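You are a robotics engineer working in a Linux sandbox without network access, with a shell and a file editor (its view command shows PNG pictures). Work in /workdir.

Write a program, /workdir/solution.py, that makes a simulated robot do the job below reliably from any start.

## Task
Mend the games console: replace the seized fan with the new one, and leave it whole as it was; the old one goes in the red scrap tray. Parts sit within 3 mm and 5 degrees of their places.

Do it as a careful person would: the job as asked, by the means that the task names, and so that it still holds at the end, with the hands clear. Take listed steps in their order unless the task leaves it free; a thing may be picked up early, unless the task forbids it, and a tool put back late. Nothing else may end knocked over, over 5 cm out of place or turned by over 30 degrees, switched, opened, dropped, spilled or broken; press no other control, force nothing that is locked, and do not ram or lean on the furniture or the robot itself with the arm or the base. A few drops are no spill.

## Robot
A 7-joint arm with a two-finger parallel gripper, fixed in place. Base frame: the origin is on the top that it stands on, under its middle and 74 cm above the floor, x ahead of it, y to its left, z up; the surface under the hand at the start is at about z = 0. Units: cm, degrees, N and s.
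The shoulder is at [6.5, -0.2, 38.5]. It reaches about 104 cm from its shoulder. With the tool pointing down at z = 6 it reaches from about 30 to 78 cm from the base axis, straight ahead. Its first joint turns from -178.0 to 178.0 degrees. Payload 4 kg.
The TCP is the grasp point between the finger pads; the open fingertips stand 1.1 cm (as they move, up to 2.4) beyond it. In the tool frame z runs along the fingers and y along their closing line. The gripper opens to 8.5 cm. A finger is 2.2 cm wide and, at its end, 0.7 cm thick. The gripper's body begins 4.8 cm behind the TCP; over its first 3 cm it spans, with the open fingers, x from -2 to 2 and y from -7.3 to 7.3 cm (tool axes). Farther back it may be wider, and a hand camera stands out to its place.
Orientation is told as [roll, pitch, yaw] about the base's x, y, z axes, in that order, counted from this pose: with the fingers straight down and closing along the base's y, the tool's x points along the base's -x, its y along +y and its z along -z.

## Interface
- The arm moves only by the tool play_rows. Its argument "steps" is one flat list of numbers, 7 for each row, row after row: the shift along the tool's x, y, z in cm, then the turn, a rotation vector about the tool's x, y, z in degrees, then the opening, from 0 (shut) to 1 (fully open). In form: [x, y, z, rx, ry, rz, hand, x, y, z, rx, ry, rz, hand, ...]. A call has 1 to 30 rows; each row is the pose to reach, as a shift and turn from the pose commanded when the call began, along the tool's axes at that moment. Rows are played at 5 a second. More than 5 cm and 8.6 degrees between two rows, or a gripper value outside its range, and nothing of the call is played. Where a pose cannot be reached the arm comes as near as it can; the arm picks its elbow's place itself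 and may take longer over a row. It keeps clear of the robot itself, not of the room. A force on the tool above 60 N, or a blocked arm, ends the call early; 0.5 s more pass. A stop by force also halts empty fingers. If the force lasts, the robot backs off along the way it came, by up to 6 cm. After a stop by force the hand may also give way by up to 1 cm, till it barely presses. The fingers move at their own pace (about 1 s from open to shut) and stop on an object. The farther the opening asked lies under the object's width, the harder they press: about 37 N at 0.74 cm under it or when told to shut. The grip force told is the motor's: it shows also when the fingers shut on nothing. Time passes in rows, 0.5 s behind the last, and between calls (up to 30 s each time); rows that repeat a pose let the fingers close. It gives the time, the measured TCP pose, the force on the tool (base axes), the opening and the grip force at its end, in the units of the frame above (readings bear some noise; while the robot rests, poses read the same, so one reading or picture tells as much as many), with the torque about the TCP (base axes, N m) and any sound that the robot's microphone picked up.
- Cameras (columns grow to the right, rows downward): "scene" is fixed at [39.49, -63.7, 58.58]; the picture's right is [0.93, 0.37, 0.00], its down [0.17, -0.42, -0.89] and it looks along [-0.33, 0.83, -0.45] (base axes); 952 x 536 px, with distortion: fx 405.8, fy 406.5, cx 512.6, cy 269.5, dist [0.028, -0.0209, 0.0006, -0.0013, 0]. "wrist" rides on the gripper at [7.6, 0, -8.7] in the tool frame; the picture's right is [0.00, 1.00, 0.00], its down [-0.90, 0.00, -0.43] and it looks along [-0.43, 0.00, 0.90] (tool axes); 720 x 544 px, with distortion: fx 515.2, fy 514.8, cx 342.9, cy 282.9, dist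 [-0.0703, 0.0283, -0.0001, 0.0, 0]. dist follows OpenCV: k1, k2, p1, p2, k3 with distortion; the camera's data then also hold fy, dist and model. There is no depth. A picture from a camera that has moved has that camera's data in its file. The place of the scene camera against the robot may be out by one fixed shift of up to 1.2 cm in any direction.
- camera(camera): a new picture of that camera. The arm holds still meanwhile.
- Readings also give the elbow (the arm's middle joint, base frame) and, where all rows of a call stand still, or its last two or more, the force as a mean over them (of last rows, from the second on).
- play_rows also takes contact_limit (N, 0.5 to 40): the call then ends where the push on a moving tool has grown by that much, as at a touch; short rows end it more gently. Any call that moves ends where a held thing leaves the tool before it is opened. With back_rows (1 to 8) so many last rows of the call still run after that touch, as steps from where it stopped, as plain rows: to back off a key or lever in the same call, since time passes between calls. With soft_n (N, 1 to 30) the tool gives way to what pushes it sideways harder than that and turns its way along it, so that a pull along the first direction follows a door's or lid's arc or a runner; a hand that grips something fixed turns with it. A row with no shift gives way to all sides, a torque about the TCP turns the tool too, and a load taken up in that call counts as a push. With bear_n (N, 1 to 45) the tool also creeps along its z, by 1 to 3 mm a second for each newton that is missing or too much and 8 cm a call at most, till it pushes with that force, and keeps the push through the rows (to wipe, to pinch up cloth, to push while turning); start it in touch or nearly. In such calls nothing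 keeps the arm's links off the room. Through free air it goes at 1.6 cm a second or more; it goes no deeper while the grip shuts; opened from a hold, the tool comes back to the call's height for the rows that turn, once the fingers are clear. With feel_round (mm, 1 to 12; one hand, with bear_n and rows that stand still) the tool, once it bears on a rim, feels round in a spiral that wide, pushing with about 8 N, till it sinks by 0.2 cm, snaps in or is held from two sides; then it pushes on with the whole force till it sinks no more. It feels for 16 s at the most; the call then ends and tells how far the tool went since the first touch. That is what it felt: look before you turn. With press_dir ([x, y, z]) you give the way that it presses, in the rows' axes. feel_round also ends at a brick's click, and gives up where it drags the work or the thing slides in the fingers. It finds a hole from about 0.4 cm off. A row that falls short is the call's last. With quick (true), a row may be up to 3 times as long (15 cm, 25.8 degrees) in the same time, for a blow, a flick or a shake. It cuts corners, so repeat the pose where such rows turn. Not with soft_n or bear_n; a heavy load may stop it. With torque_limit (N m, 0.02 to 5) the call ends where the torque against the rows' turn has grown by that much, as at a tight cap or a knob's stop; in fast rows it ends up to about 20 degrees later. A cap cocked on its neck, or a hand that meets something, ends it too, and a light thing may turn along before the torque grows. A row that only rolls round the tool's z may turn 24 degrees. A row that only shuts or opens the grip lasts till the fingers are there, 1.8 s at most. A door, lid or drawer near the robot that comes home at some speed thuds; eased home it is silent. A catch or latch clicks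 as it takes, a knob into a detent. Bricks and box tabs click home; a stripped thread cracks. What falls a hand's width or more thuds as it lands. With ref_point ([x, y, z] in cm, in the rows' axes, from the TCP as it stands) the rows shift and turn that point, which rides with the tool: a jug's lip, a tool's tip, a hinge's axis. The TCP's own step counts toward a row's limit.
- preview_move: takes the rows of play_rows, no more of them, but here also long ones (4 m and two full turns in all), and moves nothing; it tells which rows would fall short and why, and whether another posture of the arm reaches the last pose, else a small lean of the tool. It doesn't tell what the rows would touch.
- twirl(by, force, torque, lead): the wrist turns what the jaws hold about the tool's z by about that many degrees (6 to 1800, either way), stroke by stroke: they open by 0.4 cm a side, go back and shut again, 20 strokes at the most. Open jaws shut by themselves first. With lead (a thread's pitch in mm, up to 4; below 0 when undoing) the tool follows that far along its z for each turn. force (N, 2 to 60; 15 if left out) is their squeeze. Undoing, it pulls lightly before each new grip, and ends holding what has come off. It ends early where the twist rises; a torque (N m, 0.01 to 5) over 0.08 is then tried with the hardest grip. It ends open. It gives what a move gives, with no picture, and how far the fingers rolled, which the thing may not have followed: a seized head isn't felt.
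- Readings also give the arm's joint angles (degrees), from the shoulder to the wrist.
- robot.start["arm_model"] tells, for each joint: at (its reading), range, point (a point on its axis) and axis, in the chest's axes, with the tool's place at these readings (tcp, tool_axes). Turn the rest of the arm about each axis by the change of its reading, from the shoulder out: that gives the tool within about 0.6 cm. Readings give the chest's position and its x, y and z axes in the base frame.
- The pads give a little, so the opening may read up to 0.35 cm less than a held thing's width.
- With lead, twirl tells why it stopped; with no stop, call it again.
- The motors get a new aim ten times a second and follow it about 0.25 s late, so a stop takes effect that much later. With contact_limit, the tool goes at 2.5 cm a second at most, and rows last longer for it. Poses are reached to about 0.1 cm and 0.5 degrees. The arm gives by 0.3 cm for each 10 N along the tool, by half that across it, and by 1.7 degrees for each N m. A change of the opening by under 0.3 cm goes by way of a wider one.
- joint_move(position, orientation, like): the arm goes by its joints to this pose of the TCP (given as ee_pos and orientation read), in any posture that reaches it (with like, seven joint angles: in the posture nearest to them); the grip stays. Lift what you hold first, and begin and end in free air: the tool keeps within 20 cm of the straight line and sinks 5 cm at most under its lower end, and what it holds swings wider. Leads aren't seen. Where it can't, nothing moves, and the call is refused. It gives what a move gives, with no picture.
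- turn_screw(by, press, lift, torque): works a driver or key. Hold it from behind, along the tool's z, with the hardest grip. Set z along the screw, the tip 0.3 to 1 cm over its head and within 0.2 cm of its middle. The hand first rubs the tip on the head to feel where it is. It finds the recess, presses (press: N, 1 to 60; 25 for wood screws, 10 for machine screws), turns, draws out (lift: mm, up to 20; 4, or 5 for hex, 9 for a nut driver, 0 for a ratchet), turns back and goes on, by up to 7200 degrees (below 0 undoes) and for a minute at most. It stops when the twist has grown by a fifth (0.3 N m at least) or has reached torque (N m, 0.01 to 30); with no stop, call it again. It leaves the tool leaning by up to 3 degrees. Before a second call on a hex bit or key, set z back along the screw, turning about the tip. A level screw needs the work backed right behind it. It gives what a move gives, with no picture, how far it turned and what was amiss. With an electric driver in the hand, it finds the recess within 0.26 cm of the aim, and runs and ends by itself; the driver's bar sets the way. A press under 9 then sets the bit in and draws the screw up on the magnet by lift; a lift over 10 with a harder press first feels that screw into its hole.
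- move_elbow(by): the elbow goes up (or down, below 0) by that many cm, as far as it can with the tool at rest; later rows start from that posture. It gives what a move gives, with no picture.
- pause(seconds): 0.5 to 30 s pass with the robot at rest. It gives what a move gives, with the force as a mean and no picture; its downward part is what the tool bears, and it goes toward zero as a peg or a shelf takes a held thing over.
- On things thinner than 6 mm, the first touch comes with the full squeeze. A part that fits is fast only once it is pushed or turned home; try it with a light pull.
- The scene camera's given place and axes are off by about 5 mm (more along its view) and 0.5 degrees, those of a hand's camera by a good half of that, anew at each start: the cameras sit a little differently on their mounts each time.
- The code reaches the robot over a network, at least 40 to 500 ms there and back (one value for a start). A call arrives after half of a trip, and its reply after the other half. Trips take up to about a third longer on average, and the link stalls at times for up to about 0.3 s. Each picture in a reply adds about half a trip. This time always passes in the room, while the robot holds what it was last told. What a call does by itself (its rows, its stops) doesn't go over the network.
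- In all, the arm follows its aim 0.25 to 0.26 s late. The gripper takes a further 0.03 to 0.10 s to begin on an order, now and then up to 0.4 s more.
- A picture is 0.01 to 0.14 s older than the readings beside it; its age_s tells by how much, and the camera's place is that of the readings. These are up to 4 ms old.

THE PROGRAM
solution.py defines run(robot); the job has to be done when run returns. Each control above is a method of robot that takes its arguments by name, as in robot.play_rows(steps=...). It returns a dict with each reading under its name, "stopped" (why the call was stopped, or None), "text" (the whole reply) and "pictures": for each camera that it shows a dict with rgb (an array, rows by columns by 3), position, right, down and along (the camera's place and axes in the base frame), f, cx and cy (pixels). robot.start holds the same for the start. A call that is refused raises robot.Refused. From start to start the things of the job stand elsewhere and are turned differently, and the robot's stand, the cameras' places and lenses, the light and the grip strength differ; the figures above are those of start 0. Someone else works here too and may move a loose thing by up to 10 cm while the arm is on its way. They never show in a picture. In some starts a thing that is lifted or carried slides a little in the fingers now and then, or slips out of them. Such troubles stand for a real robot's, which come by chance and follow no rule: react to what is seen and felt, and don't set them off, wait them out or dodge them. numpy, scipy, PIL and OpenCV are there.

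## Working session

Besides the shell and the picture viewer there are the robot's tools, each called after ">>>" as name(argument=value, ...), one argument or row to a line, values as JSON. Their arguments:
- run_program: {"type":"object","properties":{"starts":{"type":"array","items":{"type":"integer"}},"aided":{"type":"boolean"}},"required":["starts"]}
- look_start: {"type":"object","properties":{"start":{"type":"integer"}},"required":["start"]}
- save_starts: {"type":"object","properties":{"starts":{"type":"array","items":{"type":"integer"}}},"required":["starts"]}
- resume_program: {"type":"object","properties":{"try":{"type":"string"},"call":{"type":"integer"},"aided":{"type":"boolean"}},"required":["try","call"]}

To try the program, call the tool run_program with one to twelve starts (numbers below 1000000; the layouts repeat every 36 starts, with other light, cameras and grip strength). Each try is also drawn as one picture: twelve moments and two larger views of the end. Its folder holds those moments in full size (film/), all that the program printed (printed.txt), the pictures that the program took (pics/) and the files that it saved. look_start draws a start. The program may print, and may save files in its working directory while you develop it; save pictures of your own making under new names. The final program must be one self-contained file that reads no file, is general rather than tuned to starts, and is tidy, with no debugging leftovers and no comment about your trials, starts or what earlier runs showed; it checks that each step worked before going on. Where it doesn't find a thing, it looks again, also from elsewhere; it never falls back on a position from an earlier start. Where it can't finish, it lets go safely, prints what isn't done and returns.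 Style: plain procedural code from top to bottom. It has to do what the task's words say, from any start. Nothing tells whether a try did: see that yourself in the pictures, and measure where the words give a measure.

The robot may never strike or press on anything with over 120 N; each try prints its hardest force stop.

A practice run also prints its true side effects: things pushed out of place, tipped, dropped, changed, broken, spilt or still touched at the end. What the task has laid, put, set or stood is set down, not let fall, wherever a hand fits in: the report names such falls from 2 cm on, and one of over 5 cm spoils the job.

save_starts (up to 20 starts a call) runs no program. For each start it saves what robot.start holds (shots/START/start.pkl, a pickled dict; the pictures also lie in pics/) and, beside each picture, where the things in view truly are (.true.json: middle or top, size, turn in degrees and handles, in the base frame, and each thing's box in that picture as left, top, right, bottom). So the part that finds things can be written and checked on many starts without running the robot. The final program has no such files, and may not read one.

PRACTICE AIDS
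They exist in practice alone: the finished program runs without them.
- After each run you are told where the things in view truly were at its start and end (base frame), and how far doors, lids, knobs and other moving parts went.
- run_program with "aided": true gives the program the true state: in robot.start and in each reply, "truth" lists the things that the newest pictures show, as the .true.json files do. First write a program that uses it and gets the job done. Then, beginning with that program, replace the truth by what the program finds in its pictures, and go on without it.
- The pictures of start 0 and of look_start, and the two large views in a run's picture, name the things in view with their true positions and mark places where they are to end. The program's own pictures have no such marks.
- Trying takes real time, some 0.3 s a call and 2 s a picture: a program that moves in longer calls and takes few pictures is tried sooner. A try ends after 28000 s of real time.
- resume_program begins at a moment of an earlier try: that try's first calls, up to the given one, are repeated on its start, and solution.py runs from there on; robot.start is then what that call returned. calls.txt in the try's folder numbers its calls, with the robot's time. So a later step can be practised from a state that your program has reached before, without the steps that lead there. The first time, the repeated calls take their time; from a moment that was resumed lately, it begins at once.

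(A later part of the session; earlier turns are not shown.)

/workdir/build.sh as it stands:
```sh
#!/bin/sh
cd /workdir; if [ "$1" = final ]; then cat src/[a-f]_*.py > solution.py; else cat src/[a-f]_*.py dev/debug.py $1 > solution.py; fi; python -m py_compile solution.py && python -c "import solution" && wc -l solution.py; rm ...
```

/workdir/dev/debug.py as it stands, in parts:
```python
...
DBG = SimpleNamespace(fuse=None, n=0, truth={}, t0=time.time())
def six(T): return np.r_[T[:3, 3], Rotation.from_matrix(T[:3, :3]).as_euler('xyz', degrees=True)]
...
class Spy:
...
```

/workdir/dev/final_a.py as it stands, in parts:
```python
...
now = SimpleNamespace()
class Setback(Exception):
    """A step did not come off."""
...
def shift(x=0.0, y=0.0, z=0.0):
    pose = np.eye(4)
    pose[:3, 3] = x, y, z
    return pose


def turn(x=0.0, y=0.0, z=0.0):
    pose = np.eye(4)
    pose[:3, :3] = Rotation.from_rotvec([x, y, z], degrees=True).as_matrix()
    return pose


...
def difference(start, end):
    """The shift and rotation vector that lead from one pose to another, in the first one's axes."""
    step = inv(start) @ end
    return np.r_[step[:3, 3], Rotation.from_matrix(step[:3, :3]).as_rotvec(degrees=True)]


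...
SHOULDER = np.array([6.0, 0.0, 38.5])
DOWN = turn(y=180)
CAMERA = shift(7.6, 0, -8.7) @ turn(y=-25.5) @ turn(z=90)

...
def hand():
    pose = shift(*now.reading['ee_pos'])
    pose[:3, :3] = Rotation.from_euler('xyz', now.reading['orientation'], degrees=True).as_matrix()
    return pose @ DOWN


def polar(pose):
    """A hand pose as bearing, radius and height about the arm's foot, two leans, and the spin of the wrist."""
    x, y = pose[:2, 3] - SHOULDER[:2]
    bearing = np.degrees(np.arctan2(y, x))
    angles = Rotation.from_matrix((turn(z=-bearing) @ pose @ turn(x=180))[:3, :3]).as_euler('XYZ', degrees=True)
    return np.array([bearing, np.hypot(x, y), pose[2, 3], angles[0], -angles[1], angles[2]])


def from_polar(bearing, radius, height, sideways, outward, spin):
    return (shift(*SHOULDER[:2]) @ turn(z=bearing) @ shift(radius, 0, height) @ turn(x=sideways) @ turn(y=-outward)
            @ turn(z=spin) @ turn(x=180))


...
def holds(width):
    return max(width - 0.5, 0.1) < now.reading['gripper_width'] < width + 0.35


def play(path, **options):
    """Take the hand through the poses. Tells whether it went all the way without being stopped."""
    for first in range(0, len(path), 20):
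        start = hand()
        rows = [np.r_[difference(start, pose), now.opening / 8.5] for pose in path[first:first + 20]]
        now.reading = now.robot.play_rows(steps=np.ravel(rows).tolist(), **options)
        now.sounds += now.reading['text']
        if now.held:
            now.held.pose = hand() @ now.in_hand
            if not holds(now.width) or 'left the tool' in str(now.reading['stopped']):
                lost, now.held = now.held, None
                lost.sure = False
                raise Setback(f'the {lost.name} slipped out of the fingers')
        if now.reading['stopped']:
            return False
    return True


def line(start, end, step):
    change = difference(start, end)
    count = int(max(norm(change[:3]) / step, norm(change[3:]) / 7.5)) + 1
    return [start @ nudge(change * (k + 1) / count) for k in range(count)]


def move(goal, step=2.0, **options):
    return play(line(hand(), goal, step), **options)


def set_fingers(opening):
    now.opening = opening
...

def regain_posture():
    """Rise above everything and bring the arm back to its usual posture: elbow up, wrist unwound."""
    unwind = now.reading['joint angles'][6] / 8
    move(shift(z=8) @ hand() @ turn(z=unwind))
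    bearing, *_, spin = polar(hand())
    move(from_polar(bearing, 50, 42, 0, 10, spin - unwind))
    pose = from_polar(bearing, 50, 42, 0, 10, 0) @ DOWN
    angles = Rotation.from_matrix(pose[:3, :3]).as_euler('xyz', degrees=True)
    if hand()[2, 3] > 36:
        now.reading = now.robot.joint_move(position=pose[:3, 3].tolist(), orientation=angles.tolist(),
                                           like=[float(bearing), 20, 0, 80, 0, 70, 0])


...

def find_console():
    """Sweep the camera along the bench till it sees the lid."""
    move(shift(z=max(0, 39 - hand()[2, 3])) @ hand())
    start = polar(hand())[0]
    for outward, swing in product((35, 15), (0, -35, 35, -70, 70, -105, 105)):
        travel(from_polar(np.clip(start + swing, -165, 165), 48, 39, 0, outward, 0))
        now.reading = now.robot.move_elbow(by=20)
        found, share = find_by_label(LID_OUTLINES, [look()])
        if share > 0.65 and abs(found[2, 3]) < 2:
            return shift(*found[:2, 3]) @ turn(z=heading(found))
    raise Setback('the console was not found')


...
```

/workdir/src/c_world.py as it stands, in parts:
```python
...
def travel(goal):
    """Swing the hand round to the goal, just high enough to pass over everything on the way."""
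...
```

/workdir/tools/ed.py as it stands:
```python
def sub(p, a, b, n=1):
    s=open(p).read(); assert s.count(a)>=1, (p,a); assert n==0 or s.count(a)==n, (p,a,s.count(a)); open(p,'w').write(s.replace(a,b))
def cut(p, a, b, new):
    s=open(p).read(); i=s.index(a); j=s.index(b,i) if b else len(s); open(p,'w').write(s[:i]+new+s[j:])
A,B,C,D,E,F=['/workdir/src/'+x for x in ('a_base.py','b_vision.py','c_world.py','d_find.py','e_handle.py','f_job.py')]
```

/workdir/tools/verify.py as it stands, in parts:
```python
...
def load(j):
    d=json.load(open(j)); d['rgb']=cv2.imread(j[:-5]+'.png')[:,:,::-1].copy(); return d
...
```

```bash
cd /workdir && cp -r src src_final_a && python - <<'E'
exec(open('/workdir/tools/ed.py').read())
import glob
def where(t): return [f for f in (A,B,C,D,E,F) if t in open(f).read()][0]
p=where('def play(')
cut(p,'def play(','def line(','''def play(path, **options):
    """Take the hand through the poses. Tells whether it went all the way without being stopped.

    Where the arm halts to keep clear of its own body, it is asked again, to find another place for its elbow.
    """
    halts = 0
    while path:
        start = hand()
        rows = [np.r_[difference(start, pose), now.opening / 8.5] for pose in path[:20]]
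        now.reading = now.robot.play_rows(steps=np.ravel(rows).tolist(), **options)
        now.sounds += now.reading['text']
        stop = now.reading['stopped'] or ''
        if now.held:
            now.held.pose = hand() @ now.in_hand
            if not holds(now.width) or 'left the tool' in stop:
                lost, now.held = now.held, None
                lost.sure = False
                raise Setback(f'the {lost.name} slipped out of the fingers')
        if not stop:
            path = path[20:]
        elif "robot's body" in stop and halts < 8:
            halts += 1
            path = path[np.argmin([norm(difference(hand(), pose) / (5, 5, 5, 8.6, 8.6, 8.6)) for pose in path[:20]]):]
        else:
            return False
    return True


''')
sub(where('DOWN = turn(y=180)'),'DOWN = turn(y=180)\n','FREE_BEARINGS = (-120, 75)  # Beyond these the elbow of the raised arm comes near the robot\'s body.\nDOWN = turn(y=180)\n')
p=where('def regain_posture(')
sub(p,'''    move(from_polar(bearing, 50, 42, 0, 10, spin - unwind))
''','''    bearing = np.clip(bearing, *FREE_BEARINGS)
    move(from_polar(bearing, 50, 42, 0, 10, spin - unwind))
''')
p=where('def find_console(')
sub(p,'''    move(shift(z=max(0, 39 - hand()[2, 3])) @ hand())
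    start = polar(hand())[0]
''','''    bearing, radius, _, *angles = polar(hand())
    start = np.clip(bearing, *FREE_BEARINGS)
    move(from_polar(start, radius, 39, *angles))
''')
E
./build.sh final; diff dev/final_a.py solution.py; awk 'length>120' solution.py
```

```text
1144 solution.py
122a123
> FREE_BEARINGS = (-120, 75)  # Beyond these the elbow of the raised arm comes near the robot's body.
201,202c202,207
<     """Take the hand through the poses. Tells whether it went all the way without being stopped."""
<     for first in range(0, len(path), 20):
---
>     """Take the hand through the poses. Tells whether it went all the way without being stopped.
> 
>     Where the arm halts to keep clear of its own body, it is asked again, to find another place for its elbow.
>     """
>     halts = 0
>     while path:
204c209
<         rows = [np.r_[difference(start, pose), now.opening / 8.5] for pose in path[first:first + 20]]
---
>         rows = [np.r_[difference(start, pose), now.opening / 8.5] for pose in path[:20]]
206a212
>         stop = now.reading['stopped'] or ''
209c215
<             if not holds(now.width) or 'left the tool' in str(now.reading['stopped']):
---
>             if not holds(now.width) or 'left the tool' in stop:
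213c219,224
<         if now.reading['stopped']:
---
>         if not stop:
>             path = path[20:]
>         elif "robot's body" in stop and halts < 8:
>             halts += 1
>             path = path[np.argmin([norm(difference(hand(), pose) / (5, 5, 5, 8.6, 8.6, 8.6)) for pose in path[:20]]):]
>         else:
485a497
>     bearing = np.clip(bearing, *FREE_BEARINGS)
545,546c557,559
<     move(shift(z=max(0, 39 - hand()[2, 3])) @ hand())
<     start = polar(hand())[0]
---
>     bearing, radius, _, *angles = polar(hand())
>     start = np.clip(bearing, *FREE_BEARINGS)
>     move(from_polar(start, radius, 39, *angles))
```

```bash
cd /workdir && python - <<'E'
exec(open('/workdir/tools/ed.py').read())
def where(t): return [f for f in (A,B,C,D,E,F) if t in open(f).read()][0]
sub(where('FREE_BEARINGS = '),"FREE_BEARINGS = (-120, 75)  # Beyond these the elbow of the raised arm comes near the robot's body.\n","LEFT_BEARING = 75  # Farther to the left, the elbow of the raised arm comes near the robot's body.\n")
p=where('def regain_posture(')
sub(p,"    bearing = np.clip(bearing, *FREE_BEARINGS)\n","    bearing = min(bearing, LEFT_BEARING)\n")
sub(where('def find_console('),"start = np.clip(bearing, *FREE_BEARINGS)","start = min(bearing, LEFT_BEARING)")
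E
cat > dev/open3.py <<'E'

def _run(robot):
    vars(now).update(robot=robot, reading=robot.start, opening=8.5, held=None, sounds='', failed_grips=[],
                     mount=np.eye(4), white=np.float32([200, 200, 200]), bench_tint=None, console=np.eye(4),
                     taken=np.ones((320, 320), np.uint8), parts=[])
    print('The console at', six(find_console()), 'time', now.reading['clock'])
    travel(from_polar(70, 48, 39, 0, 0, 0)); now.reading = robot.move_elbow(by=20)
    try:
        travel(from_polar(105, 48, 39, 0, 0, 0)); print('The console test: passed the zone', now.reading['joint angles'])
    except (Setback, robot.Refused) as e: print('Stopped', e)
    regain_posture(); print('The console test: regained', now.reading['joint angles'])
E
./build.sh dev/open3.py
```

```text
1249 solution.py
```

>>> run_program(
  starts=[1015,10,35,29,4,19],
  aided=true,
)

```text
start 1015: the program ran to its end; ended at 31 s after 14 calls; force stops 0; side effects: none; picture: runs/037_start1015/film.png
truly, at the start (base frame, cm): new fan middle [24.4, 53.7, 2.4], turned 123.0 degrees; console lid middle [27.3, 68.0, 6.3], turned -90.0 degrees; red scrap tray top [36.3, 49.0, 0.4], turned -90.0 degrees; fan holder middle [18.2, 52.0, 0.9], turned -122.0 degrees
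truly, at the end (base frame, cm): new fan middle [24.4, 53.7, 2.4], turned 123.0 degrees; console lid middle [27.3, 68.0, 6.3], turned -90.0 degrees; red scrap tray top [36.3, 49.0, 0.4], turned -90.0 degrees; fan holder middle [18.2, 52.0, 0.9], turned -122.0 degrees; red scrap tray middle [36.3, 49.0, 1.3], turned -90.0 degrees
The console at [ 27.39  67.85   0.     0.     0.   -90.22] time 9.9; The console test: passed the zone [88.7, 26.9, -26.1, 77.3, 11.8, 78.6, -9.8]; The console test: regained [73.2, 19.1, -2.5, 81.5, 1.0, 69.3, -0.8] | real 18 s, 1 views

start 10: the program ran to its end; ended at 24 s after 12 calls; force stops 0; side effects: none; picture: runs/037_start10/film.png
truly, at the start (base frame, cm): new fan middle [10.6, 59.5, 2.0], turned 155.0 degrees; console lid middle [22.3, 63.0, 6.3], turned -90.0 degrees; red scrap tray top [31.3, 44.0, 0.4], turned -90.0 degrees
truly, at the end (base frame, cm): new fan middle [10.6, 59.5, 2.0], turned 155.0 degrees; console lid middle [22.3, 63.0, 6.3], turned -90.0 degrees; red scrap tray top [31.3, 44.0, 0.4], turned -90.0 degrees; fan holder middle [18.3, 45.5, 0.9], turned -90.0 degrees; red scrap tray middle [31.3, 44.0, 1.3], turned -90.0 degrees
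The console at [ 22.01  62.66   0.     0.     0.   -89.69] time 10.9; The console test: passed the zone [88.3, 27.3, -27.1, 76.9, 12.3, 79.0, -10.3]; The console test: regained [73.5, 19.2, -2.0, 81.3, 0.9, 69.7, -0.5] | real 14 s, 1 views

start 35: the program ran to its end; ended at 22 s after 10 calls; force stops 0; side effects: none; picture: runs/037_start35/film.png
truly, at the start (base frame, cm): new fan middle [14.8, 39.0, 2.0], turned 32.0 degrees; console lid middle [22.3, 63.0, 6.3], turned -90.0 degrees; red scrap tray top [31.3, 44.0, 0.4], turned -90.0 degrees
truly, at the end (base frame, cm): new fan middle [14.8, 39.0, 2.0], turned 32.0 degrees; console lid middle [22.3, 63.0, 6.3], turned -90.0 degrees; red scrap tray top [31.3, 44.0, 0.4], turned -90.0 degrees; fan holder middle [18.3, 45.5, 0.9], turned -90.0 degrees; red scrap tray middle [31.3, 44.0, 1.3], turned -90.0 degrees
The console at [ 22.2   63.24   0.     0.     0.   -89.6 ] time 8.4; The console test: passed the zone [88.8, 26.6, -25.8, 77.7, 11.7, 78.5, -9.5]; The console test: regained [73.4, 19.1, -1.9, 81.5, 0.7, 69.4, -0.3] | real 10 s, 1 views

start 29: the program ran to its end; ended at 30 s after 15 calls; force stops 0; side effects: none; picture: runs/037_start29/film.png
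truly, at the start (base frame, cm): new fan middle [16.5, 44.2, 2.0], turned -114.0 degrees; console lid middle [22.3, 68.0, 6.3], turned -90.0 degrees; red scrap tray top [31.3, 49.0, 0.4], turned -90.0 degrees
truly, at the end (base frame, cm): new fan middle [16.5, 44.2, 2.0], turned -114.0 degrees; console lid middle [22.3, 68.0, 6.3], turned -90.0 degrees; red scrap tray top [31.3, 49.0, 0.4], turned -90.0 degrees; fan holder middle [18.3, 50.5, 0.9], turned -90.0 degrees; red scrap tray middle [31.3, 49.0, 1.3], turned -90.0 degrees
The console at [ 22.11  67.85   0.     0.     0.   -90.05] time 8.4; The console test: passed the zone [88.8, 26.7, -26.2, 77.8, 11.8, 78.2, -9.9]; The console test: regained [73.3, 19.2, -2.1, 81.2, 0.6, 69.8, -0.3] | real 15 s, 1 views

start 4: the program ran to its end; ended at 22 s after 10 calls; force stops 0; side effects: none; picture: runs/037_start4/film.png
truly, at the start (base frame, cm): new fan middle [9.4, 47.5, 2.0], turned -137.0 degrees; console lid middle [22.3, 58.0, 6.3], turned -90.0 degrees; red scrap tray top [31.3, 39.0, 0.4], turned -90.0 degrees
truly, at the end (base frame, cm): new fan middle [9.4, 47.5, 2.0], turned -137.0 degrees; console lid middle [22.3, 58.0, 6.3], turned -90.0 degrees; red scrap tray top [31.3, 39.0, 0.4], turned -90.0 degrees; fan holder middle [18.3, 40.5, 0.9], turned -90.0 degrees; red scrap tray middle [31.3, 39.0, 1.3], turned -90.0 degrees
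The console at [ 22.72  58.07   0.     0.     0.   -89.81] time 8.0; The console test: passed the zone [98.1, 25.3, -10.3, 77.2, 4.4, 78.0, -3.7]; The console test: regained [73.7, 19.1, -1.4, 81.5, 0.3, 69.5, 0.0] | real 13 s, 1 views

start 19: the program ran to its end; ended at 44 s after 21 calls; force stops 0; side effects: none; picture: runs/037_start19/film.png
truly, at the start (base frame, cm): new fan middle [46.2, 15.4, 2.0], turned 119.0 degrees; console lid middle [70.9, 32.3, 6.3], turned -135.0 degrees; red scrap tray top [63.9, 12.5, 0.4], turned -135.0 degrees; leaflet middle [46.1, -37.6, 13.3], turned -135.0 degrees; memory card middle [47.2, -9.8, 3.3], turned -135.0 degrees; ball top middle [42.2, -4.7, 3.0], turned -135.0 degrees; dust washer middle [38.3, -0.8, 1.9], turned -135.0 degrees; peg holder middle [38.3, -0.8, 1.2], turned -135.0 degrees; arcade stick case middle [24.3, -15.8, 4.5], turned -135.0 degrees; shaft sleeve middle [34.3, 3.2, 2.1], turned -135.0 degrees
truly, at the end (base frame, cm): new fan middle [46.2, 15.4, 2.0], turned 119.0 degrees; console lid middle [70.9, 32.3, 6.3], turned -135.0 degrees; red scrap tray top [63.9, 12.5, 0.4], turned -135.0 degrees
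The console at [  70.89   32.29    0.      0.      0.   -134.93] time 23.0; The console test: passed the zone [92.9, 25.8, -19.3, 77.8, 8.7, 77.9, -7.5]; The console test: regained [73.7, 18.9, -1.6, 81.6, 0.5, 69.3, -0.5] | real 26 s, 3 views
```

```bash
cd /workdir && cp dev/final_a.py solution.py; n=$(ls runs | tail -1 | cut -c1-3); for r in runs/${n}_*; do echo == $r; grep "robot's body" $r/log.txt | sed -e 's/F \[[^]]*\] w [0-9.]*//' -e 's/: the arm.*//' | tr -s ' ' | cut -c1-150; done
```

```text
== runs/037_start10
== runs/037_start1015
 16.4 play_ [10.02, 47.74, 39.13] [-0.3, -0.2, -95.1] J [87 24 3 78 -2 78 1] stopped in row 8
 17.7 play_ [9.98, 47.83, 39.16] [-0.3, -0.2, -94.9] J [87 24 3 78 -2 78 1] stopped in row 3
 19.0 play_ [9.87, 47.85, 39.18] [-0.3, -0.1, -94.7] J [87 24 3 78 -1 78 1] stopped in row 3
 20.4 play_ [9.42, 47.78, 39.17] [-0.3, -0.1, -94.2] J [87 24 2 78 -1 78 1] stopped in row 3
== runs/037_start19
== runs/037_start29
 15.5 play_ [1.47, 47.88, 39.14] [0.1, -0.1, -84.5] J [ 88 25 -12 78 5 78 -4] stopped in row 12
 16.8 play_ [1.39, 47.71, 39.03] [0.1, 0.0, -84.5] J [ 88 25 -12 78 5 78 -4] stopped in row 3
 18.1 play_ [1.49, 47.73, 38.93] [0.1, -0.1, -84.8] J [ 88 25 -12 78 5 78 -5] stopped in row 3
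 19.5 play_ [1.11, 47.68, 38.97] [0.0, -0.1, -84.3] J [ 88 25 -12 78 5 78 -5] stopped in row 3
 23.0 play_ [-6.55, 46.17, 43.87] [0.0, 0.2, -74.7] J [ 86 26 -33 71 14 87 -11] stopped in row 5
== runs/037_start35
== runs/037_start4
```

```bash
cd /workdir && ./build.sh final && cp solution.py dev/final_b.py && awk 'length>120' solution.py; grep -n "DBG\|pickle\|open(" solution.py; python -m pyflakes solution.py 2>&1 | head
```

```text
1144 solution.py
python3.13: No module named pyflakes
```

>>> run_program(
  starts=[1024,1025,1026,1027,1028,1029,1030,1031,1032,1033,1034,1035],
)

```text
start 1024: the program ran to its end; ended at 229 s after 156 calls; force stops 0; side effects: none; picture: runs/038_start1024/film.png
truly, at the start (base frame, cm): new fan middle [19.5, 42.2, 2.4], turned -87.0 degrees; console lid middle [27.3, 63.0, 6.3], turned -90.0 degrees; red scrap tray top [36.3, 44.0, 0.4], turned -90.0 degrees; memory card middle [40.3, 16.5, 3.3], turned -90.0 degrees; peg holder middle [27.6, 16.5, 1.2], turned -90.0 degrees; red scrap tray middle [36.3, 44.0, 1.3], turned -90.0 degrees; leaflet middle [59.2, -4.0, 13.3], turned -90.0 degrees; fan holder middle [24.8, 40.5, 0.9], turned -88.0 degrees; arcade stick case middle [28.3, -4.0, 4.5], turned -90.0 degrees
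truly, at the end (base frame, cm): console lid middle [27.3, 63.0, 6.3], turned -90.0 degrees; seized fan middle [36.5, 44.2, 2.4], turned -91.0 degrees; red scrap tray top [36.3, 44.0, 0.4], turned -90.0 degrees; red scrap tray middle [36.3, 44.0, 1.3], turned -90.0 degrees; fan holder middle [24.8, 40.5, 0.9], turned -88.0 degrees; leaflet middle [58.3, 68.0, 13.3], turned -94.0 degrees
Trying again: the lid is not where it was
The console is mended and closed; the seized fan is in the tray.

start 1025: the program ran to its end; ended at 329 s after 171 calls; force stops 0; side effects: none; picture: runs/038_start1025/film.png
truly, at the start (base frame, cm): new fan middle [49.7, 10.1, 2.0], turned 28.0 degrees; console lid middle [70.9, 32.3, 6.3], turned -135.0 degrees; red scrap tray top [63.9, 12.5, 0.4], turned -135.0 degrees; fan holder middle [55.7, 22.8, 0.9], turned -135.0 degrees; red scrap tray middle [63.9, 12.5, 1.3], turned -135.0 degrees
truly, at the end (base frame, cm): console lid middle [70.9, 32.3, 6.3], turned -135.0 degrees; seized fan middle [64.0, 12.7, 2.4], turned -135.0 degrees; red scrap tray top [63.9, 12.5, 0.4], turned -135.0 degrees; fan holder middle [55.7, 22.8, 0.9], turned -135.0 degrees; red scrap tray middle [63.9, 12.5, 1.3], turned -135.0 degrees; leaflet middle [101.7, 19.9, 13.3], turned -137.0 degrees
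Trying again: the lid is not where it was
The console is mended and closed; the seized fan is in the tray.

start 1026: the program ran to its end; ended at 184 s after 134 calls; force stops 0; side effects: none; picture: runs/038_start1026/film.png
truly, at the start (base frame, cm): new fan middle [48.7, 20.6, 2.4], turned -180.0 degrees; console lid middle [63.9, 25.2, 6.3], turned -135.0 degrees; red scrap tray top [56.8, 5.4, 0.4], turned -135.0 degrees; fan holder middle [48.6, 15.9, 0.9], turned -100.0 degrees; red scrap tray middle [56.8, 5.4, 1.3], turned -135.0 degrees; ball top middle [35.1, -11.8, 3.0], turned -135.0 degrees; peg holder middle [31.2, -7.9, 1.2], turned -135.0 degrees; leaflet middle [82.1, -0.7, 13.3], turned -136.0 degrees
truly, at the end (base frame, cm): console lid middle [63.9, 25.2, 6.3], turned -135.0 degrees; seized fan middle [56.9, 5.5, 2.4], turned -135.0 degrees; red scrap tray top [56.8, 5.4, 0.4], turned -135.0 degrees; fan holder middle [48.6, 15.9, 0.9], turned -100.0 degrees; red scrap tray middle [56.8, 5.4, 1.3], turned -135.0 degrees; leaflet middle [82.1, -0.7, 13.3], turned -136.0 degrees
The console is mended and closed; the seized fan is in the tray.

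start 1027: the program ran to its end; ended at 312 s after 195 calls; force stops 0; side effects: none; picture: runs/038_start1027/film.png
truly, at the start (base frame, cm): new fan middle [46.2, 15.4, 2.0], turned 119.0 degrees; console lid middle [70.9, 32.3, 6.3], turned -135.0 degrees; red scrap tray top [63.9, 12.5, 0.4], turned -135.0 degrees; fan holder middle [55.7, 22.8, 0.9], turned -135.0 degrees
truly, at the end (base frame, cm): console lid middle [70.9, 32.3, 6.3], turned -135.0 degrees; seized fan middle [64.0, 12.7, 2.4], turned -136.0 degrees; red scrap tray top [63.9, 12.5, 0.4], turned -135.0 degrees; fan holder middle [55.7, 22.8, 0.9], turned -135.0 degrees; red scrap tray middle [63.9, 12.5, 1.3], turned -135.0 degrees; leaflet middle [85.9, 5.7, 13.3], turned -144.0 degrees
Trying again: the lid slipped out of the fingers
Trying again: the new fan slipped out of the fingers
Trying again: the lid slipped out of the fingers
The console is mended and closed; the seized fan is in the tray.

start 1028: the program ran to its end; ended at 224 s after 147 calls; force stops 0; side effects: none; picture: runs/038_start1028/film.png
truly, at the start (base frame, cm): new fan middle [9.6, 59.2, 2.0], turned -12.0 degrees; console lid middle [22.3, 68.0, 6.3], turned -90.0 degrees; red scrap tray top [31.3, 49.0, 0.4], turned -90.0 degrees; fan holder middle [18.3, 50.5, 0.9], turned -90.0 degrees; shaft sleeve middle [17.0, 21.5, 2.1], turned -90.0 degrees
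truly, at the end (base frame, cm): console lid middle [22.3, 68.0, 6.3], turned -90.0 degrees; seized fan middle [31.3, 49.1, 2.4], turned -90.0 degrees; red scrap tray top [31.3, 49.0, 0.4], turned -90.0 degrees; fan holder middle [18.3, 50.5, 0.9], turned -90.0 degrees; red scrap tray middle [31.3, 49.0, 1.3], turned -90.0 degrees; leaflet middle [49.6, 61.1, 13.3], turned -89.0 degrees
Trying again: the shield is not where it was
The console is mended and closed; the seized fan is in the tray.

start 1029: the program ran to its end; ended at 333 s after 200 calls; force stops 0; side effects: none; picture: runs/038_start1029/film.png
truly, at the start (base frame, cm): new fan middle [47.2, 15.7, 2.0], turned -5.0 degrees; console lid middle [70.9, 32.3, 6.3], turned -135.0 degrees; red scrap tray top [63.9, 12.5, 0.4], turned -135.0 degrees; fan holder middle [55.7, 22.8, 0.9], turned -135.0 degrees; red scrap tray middle [63.9, 12.5, 1.3], turned -135.0 degrees; dust washer middle [38.3, -0.8, 1.9], turned -135.0 degrees; ball top middle [42.2, -4.7, 3.0], turned -135.0 degrees; peg holder middle [38.3, -0.8, 1.2], turned -135.0 degrees; memory card middle [47.2, -9.8, 3.3], turned -135.0 degrees
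truly, at the end (base frame, cm): console lid middle [70.9, 32.3, 6.3], turned -135.0 degrees; seized fan middle [64.0, 12.6, 2.4], turned -136.0 degrees; red scrap tray top [63.9, 12.5, 0.4], turned -135.0 degrees; fan holder middle [55.7, 22.8, 0.9], turned -135.0 degrees; red scrap tray middle [63.9, 12.5, 1.3], turned -135.0 degrees; leaflet middle [90.8, 7.8, 13.3], turned -135.0 degrees
Trying again: the new fan slipped out of the fingers
Trying again: the shield slipped out of the fingers
The console is mended and closed; the seized fan is in the tray.

start 1030: the program ran to its end; ended at 234 s after 147 calls; force stops 0; side effects: none; picture: runs/038_start1030/film.png
truly, at the start (base frame, cm): new fan middle [19.7, 34.4, 2.0], turned 7.0 degrees; console lid middle [22.3, 63.0, 6.3], turned -90.0 degrees; red scrap tray top [31.3, 44.0, 0.4], turned -90.0 degrees; fan holder middle [18.3, 45.5, 0.9], turned -90.0 degrees; red scrap tray middle [31.3, 44.0, 1.3], turned -90.0 degrees; shaft sleeve middle [17.0, 16.5, 2.1], turned -90.0 degrees
truly, at the end (base frame, cm): console lid middle [22.3, 63.0, 6.3], turned -90.0 degrees; seized fan middle [31.3, 44.3, 2.4], turned -90.0 degrees; red scrap tray top [31.3, 44.0, 0.4], turned -90.0 degrees; fan holder middle [18.3, 45.5, 0.9], turned -90.0 degrees; red scrap tray middle [31.3, 44.0, 1.3], turned -90.0 degrees; leaflet middle [50.0, 51.5, 13.3], turned -83.0 degrees
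Trying again: the shield is not where it was
The console is mended and closed; the seized fan is in the tray.

start 1031: the program ran to its end; ended at 272 s after 159 calls; force stops 0; side effects: none; picture: runs/038_start1031/film.png
truly, at the start (base frame, cm): new fan middle [17.9, 37.1, 2.0], turned 35.0 degrees; console lid middle [27.3, 58.0, 6.3], turned -90.0 degrees; memory card middle [40.3, 11.5, 3.3], turned -90.0 degrees; red scrap tray middle [36.3, 39.0, 1.3], turned -90.0 degrees; ball top middle [33.2, 11.5, 3.0], turned -90.0 degrees; dust washer middle [27.6, 11.5, 1.9], turned -90.0 degrees; fan holder middle [23.3, 40.5, 0.9], turned -90.0 degrees; peg holder middle [27.6, 11.5, 1.2], turned -90.0 degrees; shaft sleeve middle [22.0, 11.5, 2.1], turned -90.0 degrees
truly, at the end (base frame, cm): console lid middle [27.3, 58.0, 6.3], turned -90.0 degrees; seized fan middle [36.3, 39.1, 2.4], turned -90.0 degrees; red scrap tray top [36.3, 39.0, 0.4], turned -90.0 degrees; fan holder middle [23.3, 40.5, 0.9], turned -90.0 degrees; red scrap tray middle [36.3, 39.0, 1.3], turned -90.0 degrees; leaflet middle [52.9, 71.0, 13.3], turned -81.0 degrees
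Trying again: the lid is not where it was
The console is mended and closed; the seized fan is in the tray.

start 1032: the program ran to its end; ended at 321 s after 168 calls; force stops 0; side effects: none; picture: runs/038_start1032/film.png
truly, at the start (base frame, cm): new fan middle [14.3, 54.2, 2.0], turned -119.0 degrees; console lid middle [27.3, 53.0, 6.3], turned -90.0 degrees; red scrap tray top [36.3, 34.0, 0.4], turned -90.0 degrees; leaflet middle [55.5, 50.0, 13.3], turned -90.0 degrees; red scrap tray middle [36.3, 34.0, 1.3], turned -90.0 degrees; memory card middle [40.3, 6.5, 3.3], turned -90.0 degrees; fan holder middle [23.3, 35.5, 0.9], turned -90.0 degrees
truly, at the end (base frame, cm): console lid middle [27.3, 53.0, 6.3], turned -90.0 degrees; seized fan middle [36.3, 34.3, 2.4], turned -90.0 degrees; red scrap tray top [36.3, 34.0, 0.4], turned -90.0 degrees; fan holder middle [23.3, 35.5, 0.9], turned -90.0 degrees; red scrap tray middle [36.3, 34.0, 1.3], turned -90.0 degrees; leaflet middle [57.9, 50.4, 13.3], turned -84.0 degrees
The console is mended and closed; the seized fan is in the tray.

start 1033: the program ran to its end; ended at 221 s after 156 calls; force stops 0; side effects: none; picture: runs/038_start1033/film.png
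truly, at the start (base frame, cm): new fan middle [14.4, 46.4, 2.0], turned -51.0 degrees; console lid middle [27.3, 58.0, 6.3], turned -90.0 degrees; red scrap tray top [36.3, 39.0, 0.4], turned -90.0 degrees; red scrap tray middle [36.3, 39.0, 1.3], turned -90.0 degrees; memory card middle [40.3, 11.5, 3.3], turned -90.0 degrees; fan holder middle [23.3, 40.5, 0.9], turned -90.0 degrees; ball top middle [33.2, 11.5, 3.0], turned -90.0 degrees; dust washer middle [27.6, 11.5, 1.9], turned -90.0 degrees; peg holder middle [27.6, 11.5, 1.2], turned -90.0 degrees
truly, at the end (base frame, cm): console lid middle [27.3, 58.0, 6.3], turned -90.0 degrees; seized fan middle [36.4, 39.1, 2.4], turned -91.0 degrees; red scrap tray top [36.3, 39.0, 0.4], turned -90.0 degrees; fan holder middle [23.3, 40.5, 0.9], turned -90.0 degrees; red scrap tray middle [36.3, 39.0, 1.3], turned -90.0 degrees; leaflet middle [54.9, 70.0, 13.3], turned -88.0 degrees
The console is mended and closed; the seized fan is in the tray.

start 1034: the program ran to its end; ended at 313 s after 162 calls; force stops 0; side effects: none; picture: runs/038_start1034/film.png
truly, at the start (base frame, cm): new fan middle [26.3, 41.7, 2.0], turned 97.0 degrees; console lid middle [27.3, 68.0, 6.3], turned -90.0 degrees; red scrap tray top [36.3, 49.0, 0.4], turned -90.0 degrees; ball top middle [33.2, 21.5, 3.0], turned -90.0 degrees; memory card middle [40.3, 21.5, 3.3], turned -90.0 degrees; dust washer middle [27.6, 21.5, 1.9], turned -90.0 degrees; shaft sleeve middle [22.0, 21.5, 2.1], turned -90.0 degrees; peg holder middle [27.6, 21.5, 1.2], turned -90.0 degrees; red scrap tray middle [36.3, 49.0, 1.3], turned -90.0 degrees; arcade stick case middle [28.3, 1.0, 4.5], turned -90.0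 degrees; fan holder middle [23.3, 50.5, 0.9], turned -90.0 degrees; leaflet middle [59.2, 1.0, 13.3], turned -90.0 degrees
truly, at the end (base frame, cm): console lid middle [27.3, 68.0, 6.3], turned -90.0 degrees; seized fan middle [36.3, 49.3, 2.4], turned -90.0 degrees; red scrap tray top [36.3, 49.0, 0.4], turned -90.0 degrees; fan holder middle [23.3, 50.5, 0.9], turned -90.0 degrees; red scrap tray middle [36.3, 49.0, 1.3], turned -90.0 degrees; leaflet middle [56.7, 71.8, 13.3], turned -91.0 degrees
The console is mended and closed; the seized fan is in the tray.

start 1035: the program ran to its end; ended at 205 s after 129 calls; force stops 0; side effects: none; picture: runs/038_start1035/film.png
truly, at the start (base frame, cm): new fan middle [9.5, 52.3, 2.0], turned -59.0 degrees; console lid middle [22.3, 68.0, 6.3], turned -90.0 degrees; red scrap tray top [31.3, 49.0, 0.4], turned -90.0 degrees; red scrap tray middle [31.3, 49.0, 1.3], turned -90.0 degrees; fan holder middle [18.3, 50.5, 0.9], turned -90.0 degrees; leaflet middle [50.4, 60.2, 13.3], turned -85.0 degrees; ball top middle [28.2, 21.5, 3.0], turned -90.0 degrees; dust washer middle [22.6, 21.5, 1.9], turned -90.0 degrees; memory card middle [35.3, 21.5, 3.3], turned -90.0 degrees; shaft sleeve middle [17.0, 21.5, 2.1], turned -90.0 degrees; peg holder middle [22.6, 21.5, 1.2], turned -90.0 degrees
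truly, at the end (base frame, cm): console lid middle [22.3, 68.0, 6.3], turned -90.0 degrees; seized fan middle [31.4, 49.1, 2.4], turned -91.0 degrees; fan holder middle [18.3, 50.5, 0.9], turned -90.0 degrees; red scrap tray middle [31.3, 49.0, 1.3], turned -90.0 degrees; leaflet middle [50.4, 60.2, 13.3], turned -85.0 degrees
The console is mended and closed; the seized fan is in the tray.
```

View /workdir/runs/038_start1032/film.png

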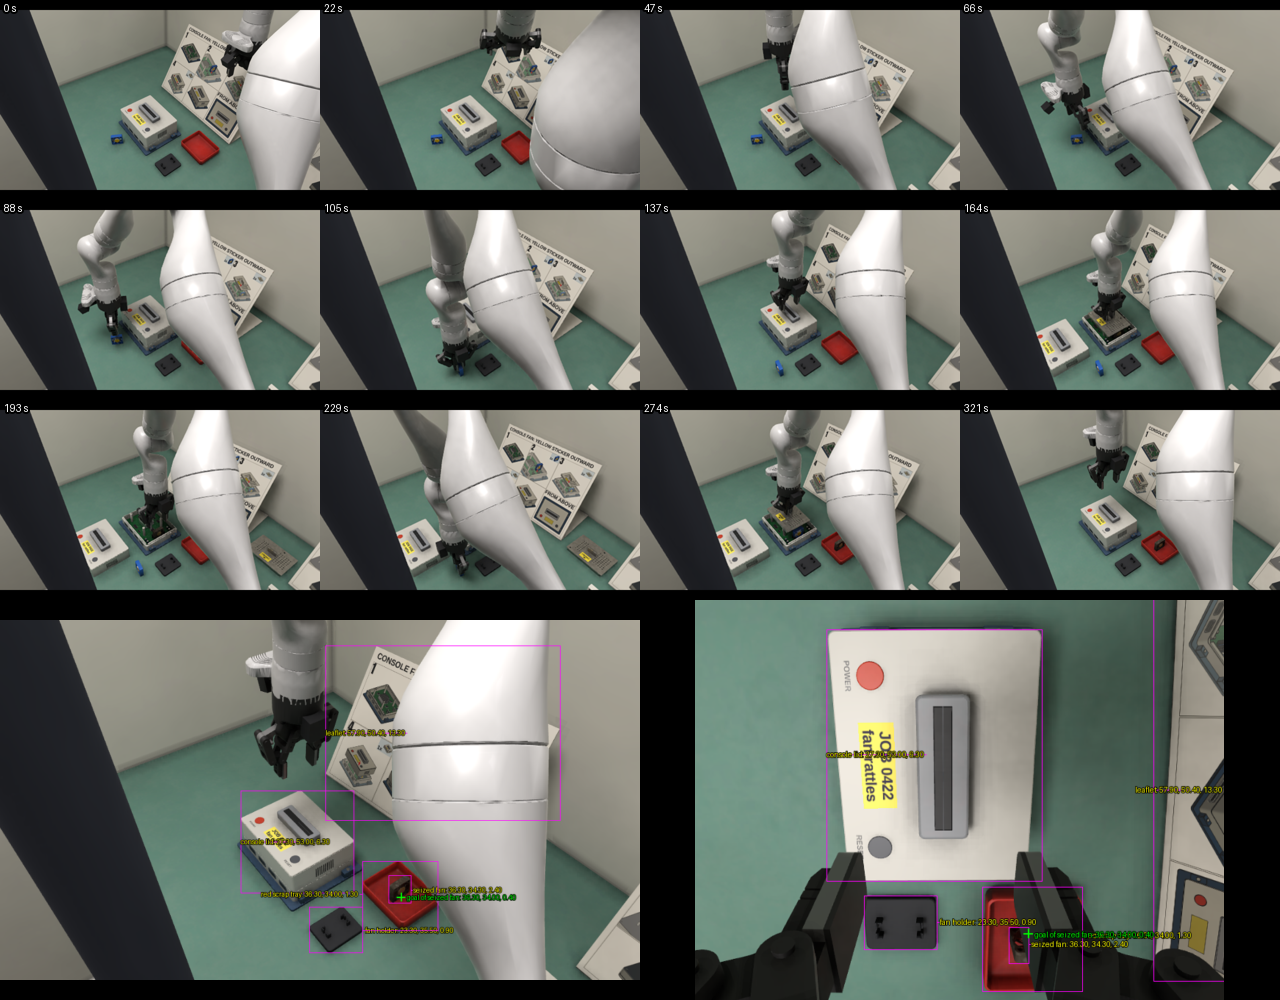

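```bash
cd /workdir && ls runs/038_start1032/film; python - <<'E'
import json,glob
for s in range(36):
    out=set()
    for f in glob.glob(f'/workdir/shots/{s}/pics/*.true.json'):
        d=json.load(open(f)); d=d if isinstance(d,list) else d.get('things',d)
        for t in d:
            if t['name']=='leaflet': out.add((tuple(t['centre']),t['yaw']))
    if out: print(s,out)
E
awk '{printf "%s:%s:%s  ", $1,$2,substr($4,1,4)} END{print ""}' runs/038_start1032/calls.txt | fold -w 200
```

```text
00_0s.png
01_22s.png
02_47s.png
03_66s.png
04_88s.png
05_105s.png
06_137s.png
07_164s.png
08_193s.png
09_229s.png
10_274s.png
11_321s.png
0 {((46.9, 70.8, 13.3), -83.0)}
9 {((49.5, 53.6, 13.3), -96.0)}
11 {((48.1, 60.3, 13.3), -88.0)}
18 {((82.1, -0.7, 13.3), -136.0)}
19 {((46.1, -37.6, 13.3), -135.0)}
20 {((49.6, 61.1, 13.3), -89.0)}
22 {((50.0, 51.5, 13.3), -83.0), ((54.2, -4.0, 13.3), -90.0)}
24 {((59.2, -14.0, 13.3), -90.0), ((55.5, 50.0, 13.3), -90.0)}
26 {((59.2, 1.0, 13.3), -90.0)}
27 {((54.2, 1.0, 13.3), -90.0)}
30 {((53.3, 67.3, 13.3), -91.0)}
31 {((55.6, 65.6, 13.3), -82.0), ((59.2, 1.0, 13.3), -90.0)}
32 {((54.2, 1.0, 13.3), -90.0)}
1:1.9:play  2:7.0:play  3:9.0:play  4:10.2:move  5:10.7:came  6:14.7:play  7:16.0:move  8:16.4:came  9:21.6:play  10:23.8:play  11:25.0:move  12:25.4:came  13:28.3:play  14:28.7:came  15:32.3:play  16
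:32.7:came  17:36.3:play  18:36.7:came  19:40.1:play  20:40.5:came  21:46.3:play  22:47.6:play  23:48.1:came  24:51.8:play  25:52.1:came  26:56.1:play  27:56.5:came  28:60.1:play  29:60.5:came  30:63.
9:move  31:66.2:play  32:66.6:came  33:71.2:play  34:71.6:came  35:76.2:play  36:76.6:came  37:80.1:move  38:85.1:play  39:87.8:play  40:88.3:came  41:89.7:play  42:92.0:play  43:93.3:play  44:95.0:pl
ay  45:98.9:play  46:99.3:came  47:100.8:play  48:102.3:play  49:104.3:play  50:106.0:play  51:107.4:play  52:111.7:play  53:112.1:came  54:114.4:move  55:118.7:play  56:119.1:came  57:123.8:play  58:
124.2:came  59:128.6:move  60:133.5:play  61:134.6:play  62:135.0:came  63:136.4:play  64:138.8:play  65:140.3:play  66:140.8:came  67:142.9:play  68:146.9:play  69:147.3:came  70:148.7:play  71:150.2
:play  72:152.0:play  73:153.7:play  74:155.3:play  75:158.1:play  76:158.4:came  77:160.0:play  78:162.3:play  79:163.6:play  80:164.0:came  81:166.2:play  82:171.2:play  83:173.2:move  84:178.0:play
  85:178.4:came  86:179.9:play  87:181.4:play  88:183.2:play  89:185.2:play  90:186.5:play  91:191.4:play  92:193.2:play  93:194.3:play  94:196.5:play  95:198.0:play  96:200.0:play  97:203.2:play  98:
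203.7:came  99:205.0:play  100:205.4:came  101:207.4:play  102:209.0:play  103:210.9:play  104:212.6:play  105:214.0:play  106:216.6:play  107:217.1:came  108:221.8:play  109:222.2:came  110:223.6:pla
y  111:225.8:play  112:227.3:play  113:229.2:play  114:234.3:play  115:235.4:play  116:235.9:came  117:237.3:play  118:237.7:came  119:239.0:play  120:239.5:came  121:241.0:play  122:242.7:play  123:2
44.0:play  124:246.9:play  125:249.0:play  126:250.5:play  127:250.9:came  128:255.9:play  129:256.4:came  130:257.9:play  131:260.2:play  132:261.5:play  133:261.9:came  134:264.2:play  135:269.2:pla
y  136:274.1:play  137:274.5:came  138:276.1:play  139:276.5:came  140:278.1:play  141:278.5:came  142:280.4:play  143:282.2:play  144:283.7:play  145:285.4:play  146:287.0:play  147:287.4:came  148:2
90.6:play  149:291.0:came  150:292.6:play  151:294.9:play  152:296.2:play  153:296.6:came  154:298.8:play  155:302.8:play  156:303.2:came  157:304.6:play  158:305.0:came  159:306.4:play  160:306.8:cam
e  161:308.2:play  162:309.9:play  163:311.4:play  164:313.9:play  165:316.0:play  166:317.5:play  167:318.0:came  168:320.4:play  
```

```bash
cd /workdir && cat > dev/leaf.py <<'E'

_note = Spy.note
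DBG.leaf = {}
def note(self, r):
    _note(self, r)
    for t in r.get('truth') or []:
        if t['name'] not in ('new fan', 'seized fan', 'console lid', 'steel shield') and 'centre' in t:
            key = [k for k in DBG.leaf if k[0] == t['name'] and norm(np.subtract(k[1], t['centre'])) < 12]
            key = key[0] if key else (t['name'], tuple(t['centre']))
            old = DBG.leaf.get(key); DBG.leaf[key] = (t['centre'], t['yaw'], r['clock'])
            if old and (norm(np.subtract(old[0], t['centre'])) > 0.15 or abs((old[1] - t['yaw'] + 180) % 360 - 180) > 1.5):
                print('The console MOVED', t['name'], old, '->', DBG.leaf[key])
Spy.note = note
E
./build.sh dev/leaf.py
```

```text
1251 solution.py
```

>>> run_program(
  starts=[1032],
  aided=true,
)

```text
start 1032: the program crashed; ended at 11 s after 5 calls; force stops 0; side effects: none; picture: runs/039_start1032/film.png
truly, at the start (base frame, cm): new fan middle [14.3, 54.2, 2.0], turned -119.0 degrees; console lid middle [27.3, 53.0, 6.3], turned -90.0 degrees; red scrap tray top [36.3, 34.0, 0.4], turned -90.0 degrees; leaflet middle [55.5, 50.0, 13.3], turned -90.0 degrees; red scrap tray middle [36.3, 34.0, 1.3], turned -90.0 degrees; memory card middle [40.3, 6.5, 3.3], turned -90.0 degrees; fan holder middle [23.3, 35.5, 0.9], turned -90.0 degrees
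truly, at the end (base frame, cm): new fan middle [14.3, 54.2, 2.0], turned -119.0 degrees; console lid middle [27.3, 53.0, 6.3], turned -90.0 degrees; red scrap tray top [36.3, 34.0, 0.4], turned -90.0 degrees; leaflet middle [55.5, 50.0, 13.3], turned -90.0 degrees; red scrap tray middle [36.3, 34.0, 1.3], turned -90.0 degrees; memory card middle [40.3, 6.5, 3.3], turned -90.0 degrees; fan holder middle [23.3, 35.5, 0.9], turned -90.0 degrees
 | real 6 s, 0 views
Traceback (most recent call last):
  File "solution.py", line 1234, in run
    with contextlib.redirect_stdout(log): _run(Spy(robot))
                                          ~~~~^^^^^^^^^^^^
  File "solution.py", line 1139, in run
    persist(*steps[0][1:])
    ~~~~~~~^^^^^^^^^^^^^^^
  File "solution.py", line 1095, in persist
    return step(*parts)
  File "solution.py", line 963, in prepare
    now.console = lid.pose = find_console()
                             ~~~~~~~~~~~~^^
  File "solution.py", line 563, in find_console
    found, share = find_by_label(LID_OUTLINES, [look()])
                                                ~~~~^^
  File "solution.py", line 259, in look
    return view_of(now.robot.camera(camera='wrist')['pictures']['wrist'], now.reading['gripper_width'])
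                   ~~~~~~~~~~~~~~~~^^^^^^^^^^^^^^^^
  File "solution.py", line 1173, in call
    r = r or getattr(self.robot, name)(**k); self.note(r)
                                             ~~~~~~~~~^^^
  File "solution.py", line 1248, in note
    old = DBG.leaf.get(key); DBG.leaf[key] = (t['centre'], t['yaw'], r['clock'])
                                                                     ~^^^^^^^^^
KeyError: 'clock'
```

```bash
cd /workdir && cp dev/final_b.py solution.py; r=runs/$(ls runs | tail -1); grep -n "MOVED" $r/log.txt; awk '/take shield/{f=1} f{print; if(++n>26) exit}' $r/log.txt | cut -c1-200
```

```text
(no output)
```

```bash
cd /workdir && sed -i "s/r\['clock'\])/r.get('clock') or now.reading['clock'])/" dev/leaf.py && ./build.sh dev/leaf.py
```

```text
1251 solution.py
```

>>> run_program(
  starts=[1032],
  aided=true,
)

```text
start 1032: the program crashed; ended at 0 s after 0 calls; force stops 0; side effects: none; picture: runs/040_start1032/film.png
truly, at the start (base frame, cm): new fan middle [14.3, 54.2, 2.0], turned -119.0 degrees; console lid middle [27.3, 53.0, 6.3], turned -90.0 degrees; red scrap tray top [36.3, 34.0, 0.4], turned -90.0 degrees; leaflet middle [55.5, 50.0, 13.3], turned -90.0 degrees; red scrap tray middle [36.3, 34.0, 1.3], turned -90.0 degrees; memory card middle [40.3, 6.5, 3.3], turned -90.0 degrees; fan holder middle [23.3, 35.5, 0.9], turned -90.0 degrees
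truly, at the end (base frame, cm): new fan middle [14.3, 54.2, 2.0], turned -119.0 degrees; console lid middle [27.3, 53.0, 6.3], turned -90.0 degrees; red scrap tray top [36.3, 34.0, 0.4], turned -90.0 degrees; leaflet middle [55.5, 50.0, 13.3], turned -90.0 degrees; red scrap tray middle [36.3, 34.0, 1.3], turned -90.0 degrees; memory card middle [40.3, 6.5, 3.3], turned -90.0 degrees; fan holder middle [23.3, 35.5, 0.9], turned -90.0 degrees
 | real 0 s, 0 views
Traceback (most recent call last):
  File "solution.py", line 1234, in run
    with contextlib.redirect_stdout(log): _run(Spy(robot))
                                               ~~~^^^^^^^
  File "solution.py", line 1156, in __init__
    def __init__(self, robot): self.robot = robot; self.start = robot.start; self.Refused = robot.Refused; self.note(robot.start)
                                                                                                           ~~~~~~~~~^^^^^^^^^^^^^
  File "solution.py", line 1248, in note
    old = DBG.leaf.get(key); DBG.leaf[key] = (t['centre'], t['yaw'], r.get('clock') or now.reading['clock'])
                                                                                       ^^^^^^^^^^^
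AttributeError: 'types.SimpleNamespace' object has no attribute 'reading'
```

```bash
cd /workdir && cp dev/final_b.py solution.py; r=runs/$(ls runs | tail -1); grep -n "MOVED" $r/log.txt; awk '/take shield/{f=1} f{print; if(++n>26) exit}' $r/log.txt | cut -c1-200
```

```text
(no output)
```

```bash
cd /workdir && python - <<'E'
s=open('dev/leaf.py').read()
s=s.replace("r.get('clock') or now.reading['clock'])","DBG.clock)").replace("    _note(self, r)\n","    _note(self, r); DBG.clock = r.get('clock', getattr(DBG, 'clock', 0))\n")
open('dev/leaf.py','w').write(s)
E
./build.sh dev/leaf.py
```

```text
1251 solution.py
```

>>> run_program(
  starts=[1032],
  aided=true,
)

```text
start 1032: the program ran to its end; ended at 321 s after 168 calls; force stops 0; side effects: none; picture: runs/041_start1032/film.png
truly, at the start (base frame, cm): new fan middle [14.3, 54.2, 2.0], turned -119.0 degrees; console lid middle [27.3, 53.0, 6.3], turned -90.0 degrees; red scrap tray top [36.3, 34.0, 0.4], turned -90.0 degrees; leaflet middle [55.5, 50.0, 13.3], turned -90.0 degrees; red scrap tray middle [36.3, 34.0, 1.3], turned -90.0 degrees; memory card middle [40.3, 6.5, 3.3], turned -90.0 degrees; fan holder middle [23.3, 35.5, 0.9], turned -90.0 degrees
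truly, at the end (base frame, cm): console lid middle [27.3, 53.0, 6.3], turned -90.0 degrees; seized fan middle [36.4, 34.2, 2.4], turned -91.0 degrees; red scrap tray top [36.3, 34.0, 0.4], turned -90.0 degrees; fan holder middle [23.3, 35.5, 0.9], turned -90.0 degrees; red scrap tray middle [36.3, 34.0, 1.3], turned -90.0 degrees; leaflet middle [57.9, 50.0, 13.3], turned -84.0 degrees
The console MOVED leaflet ([55.5, 50.0, 13.3], -90.0, 173.0) -> ([57.9, 49.6, 13.3], -84.0, 177.9); The console MOVED leaflet ([57.9, 49.6, 13.3], -84.0, 262.4) -> ([57.9, 50.0, 13.3], -84.0, 267.4); The console is mended and closed; the seized fan is in the tray. | real 232 s, 45 views
```

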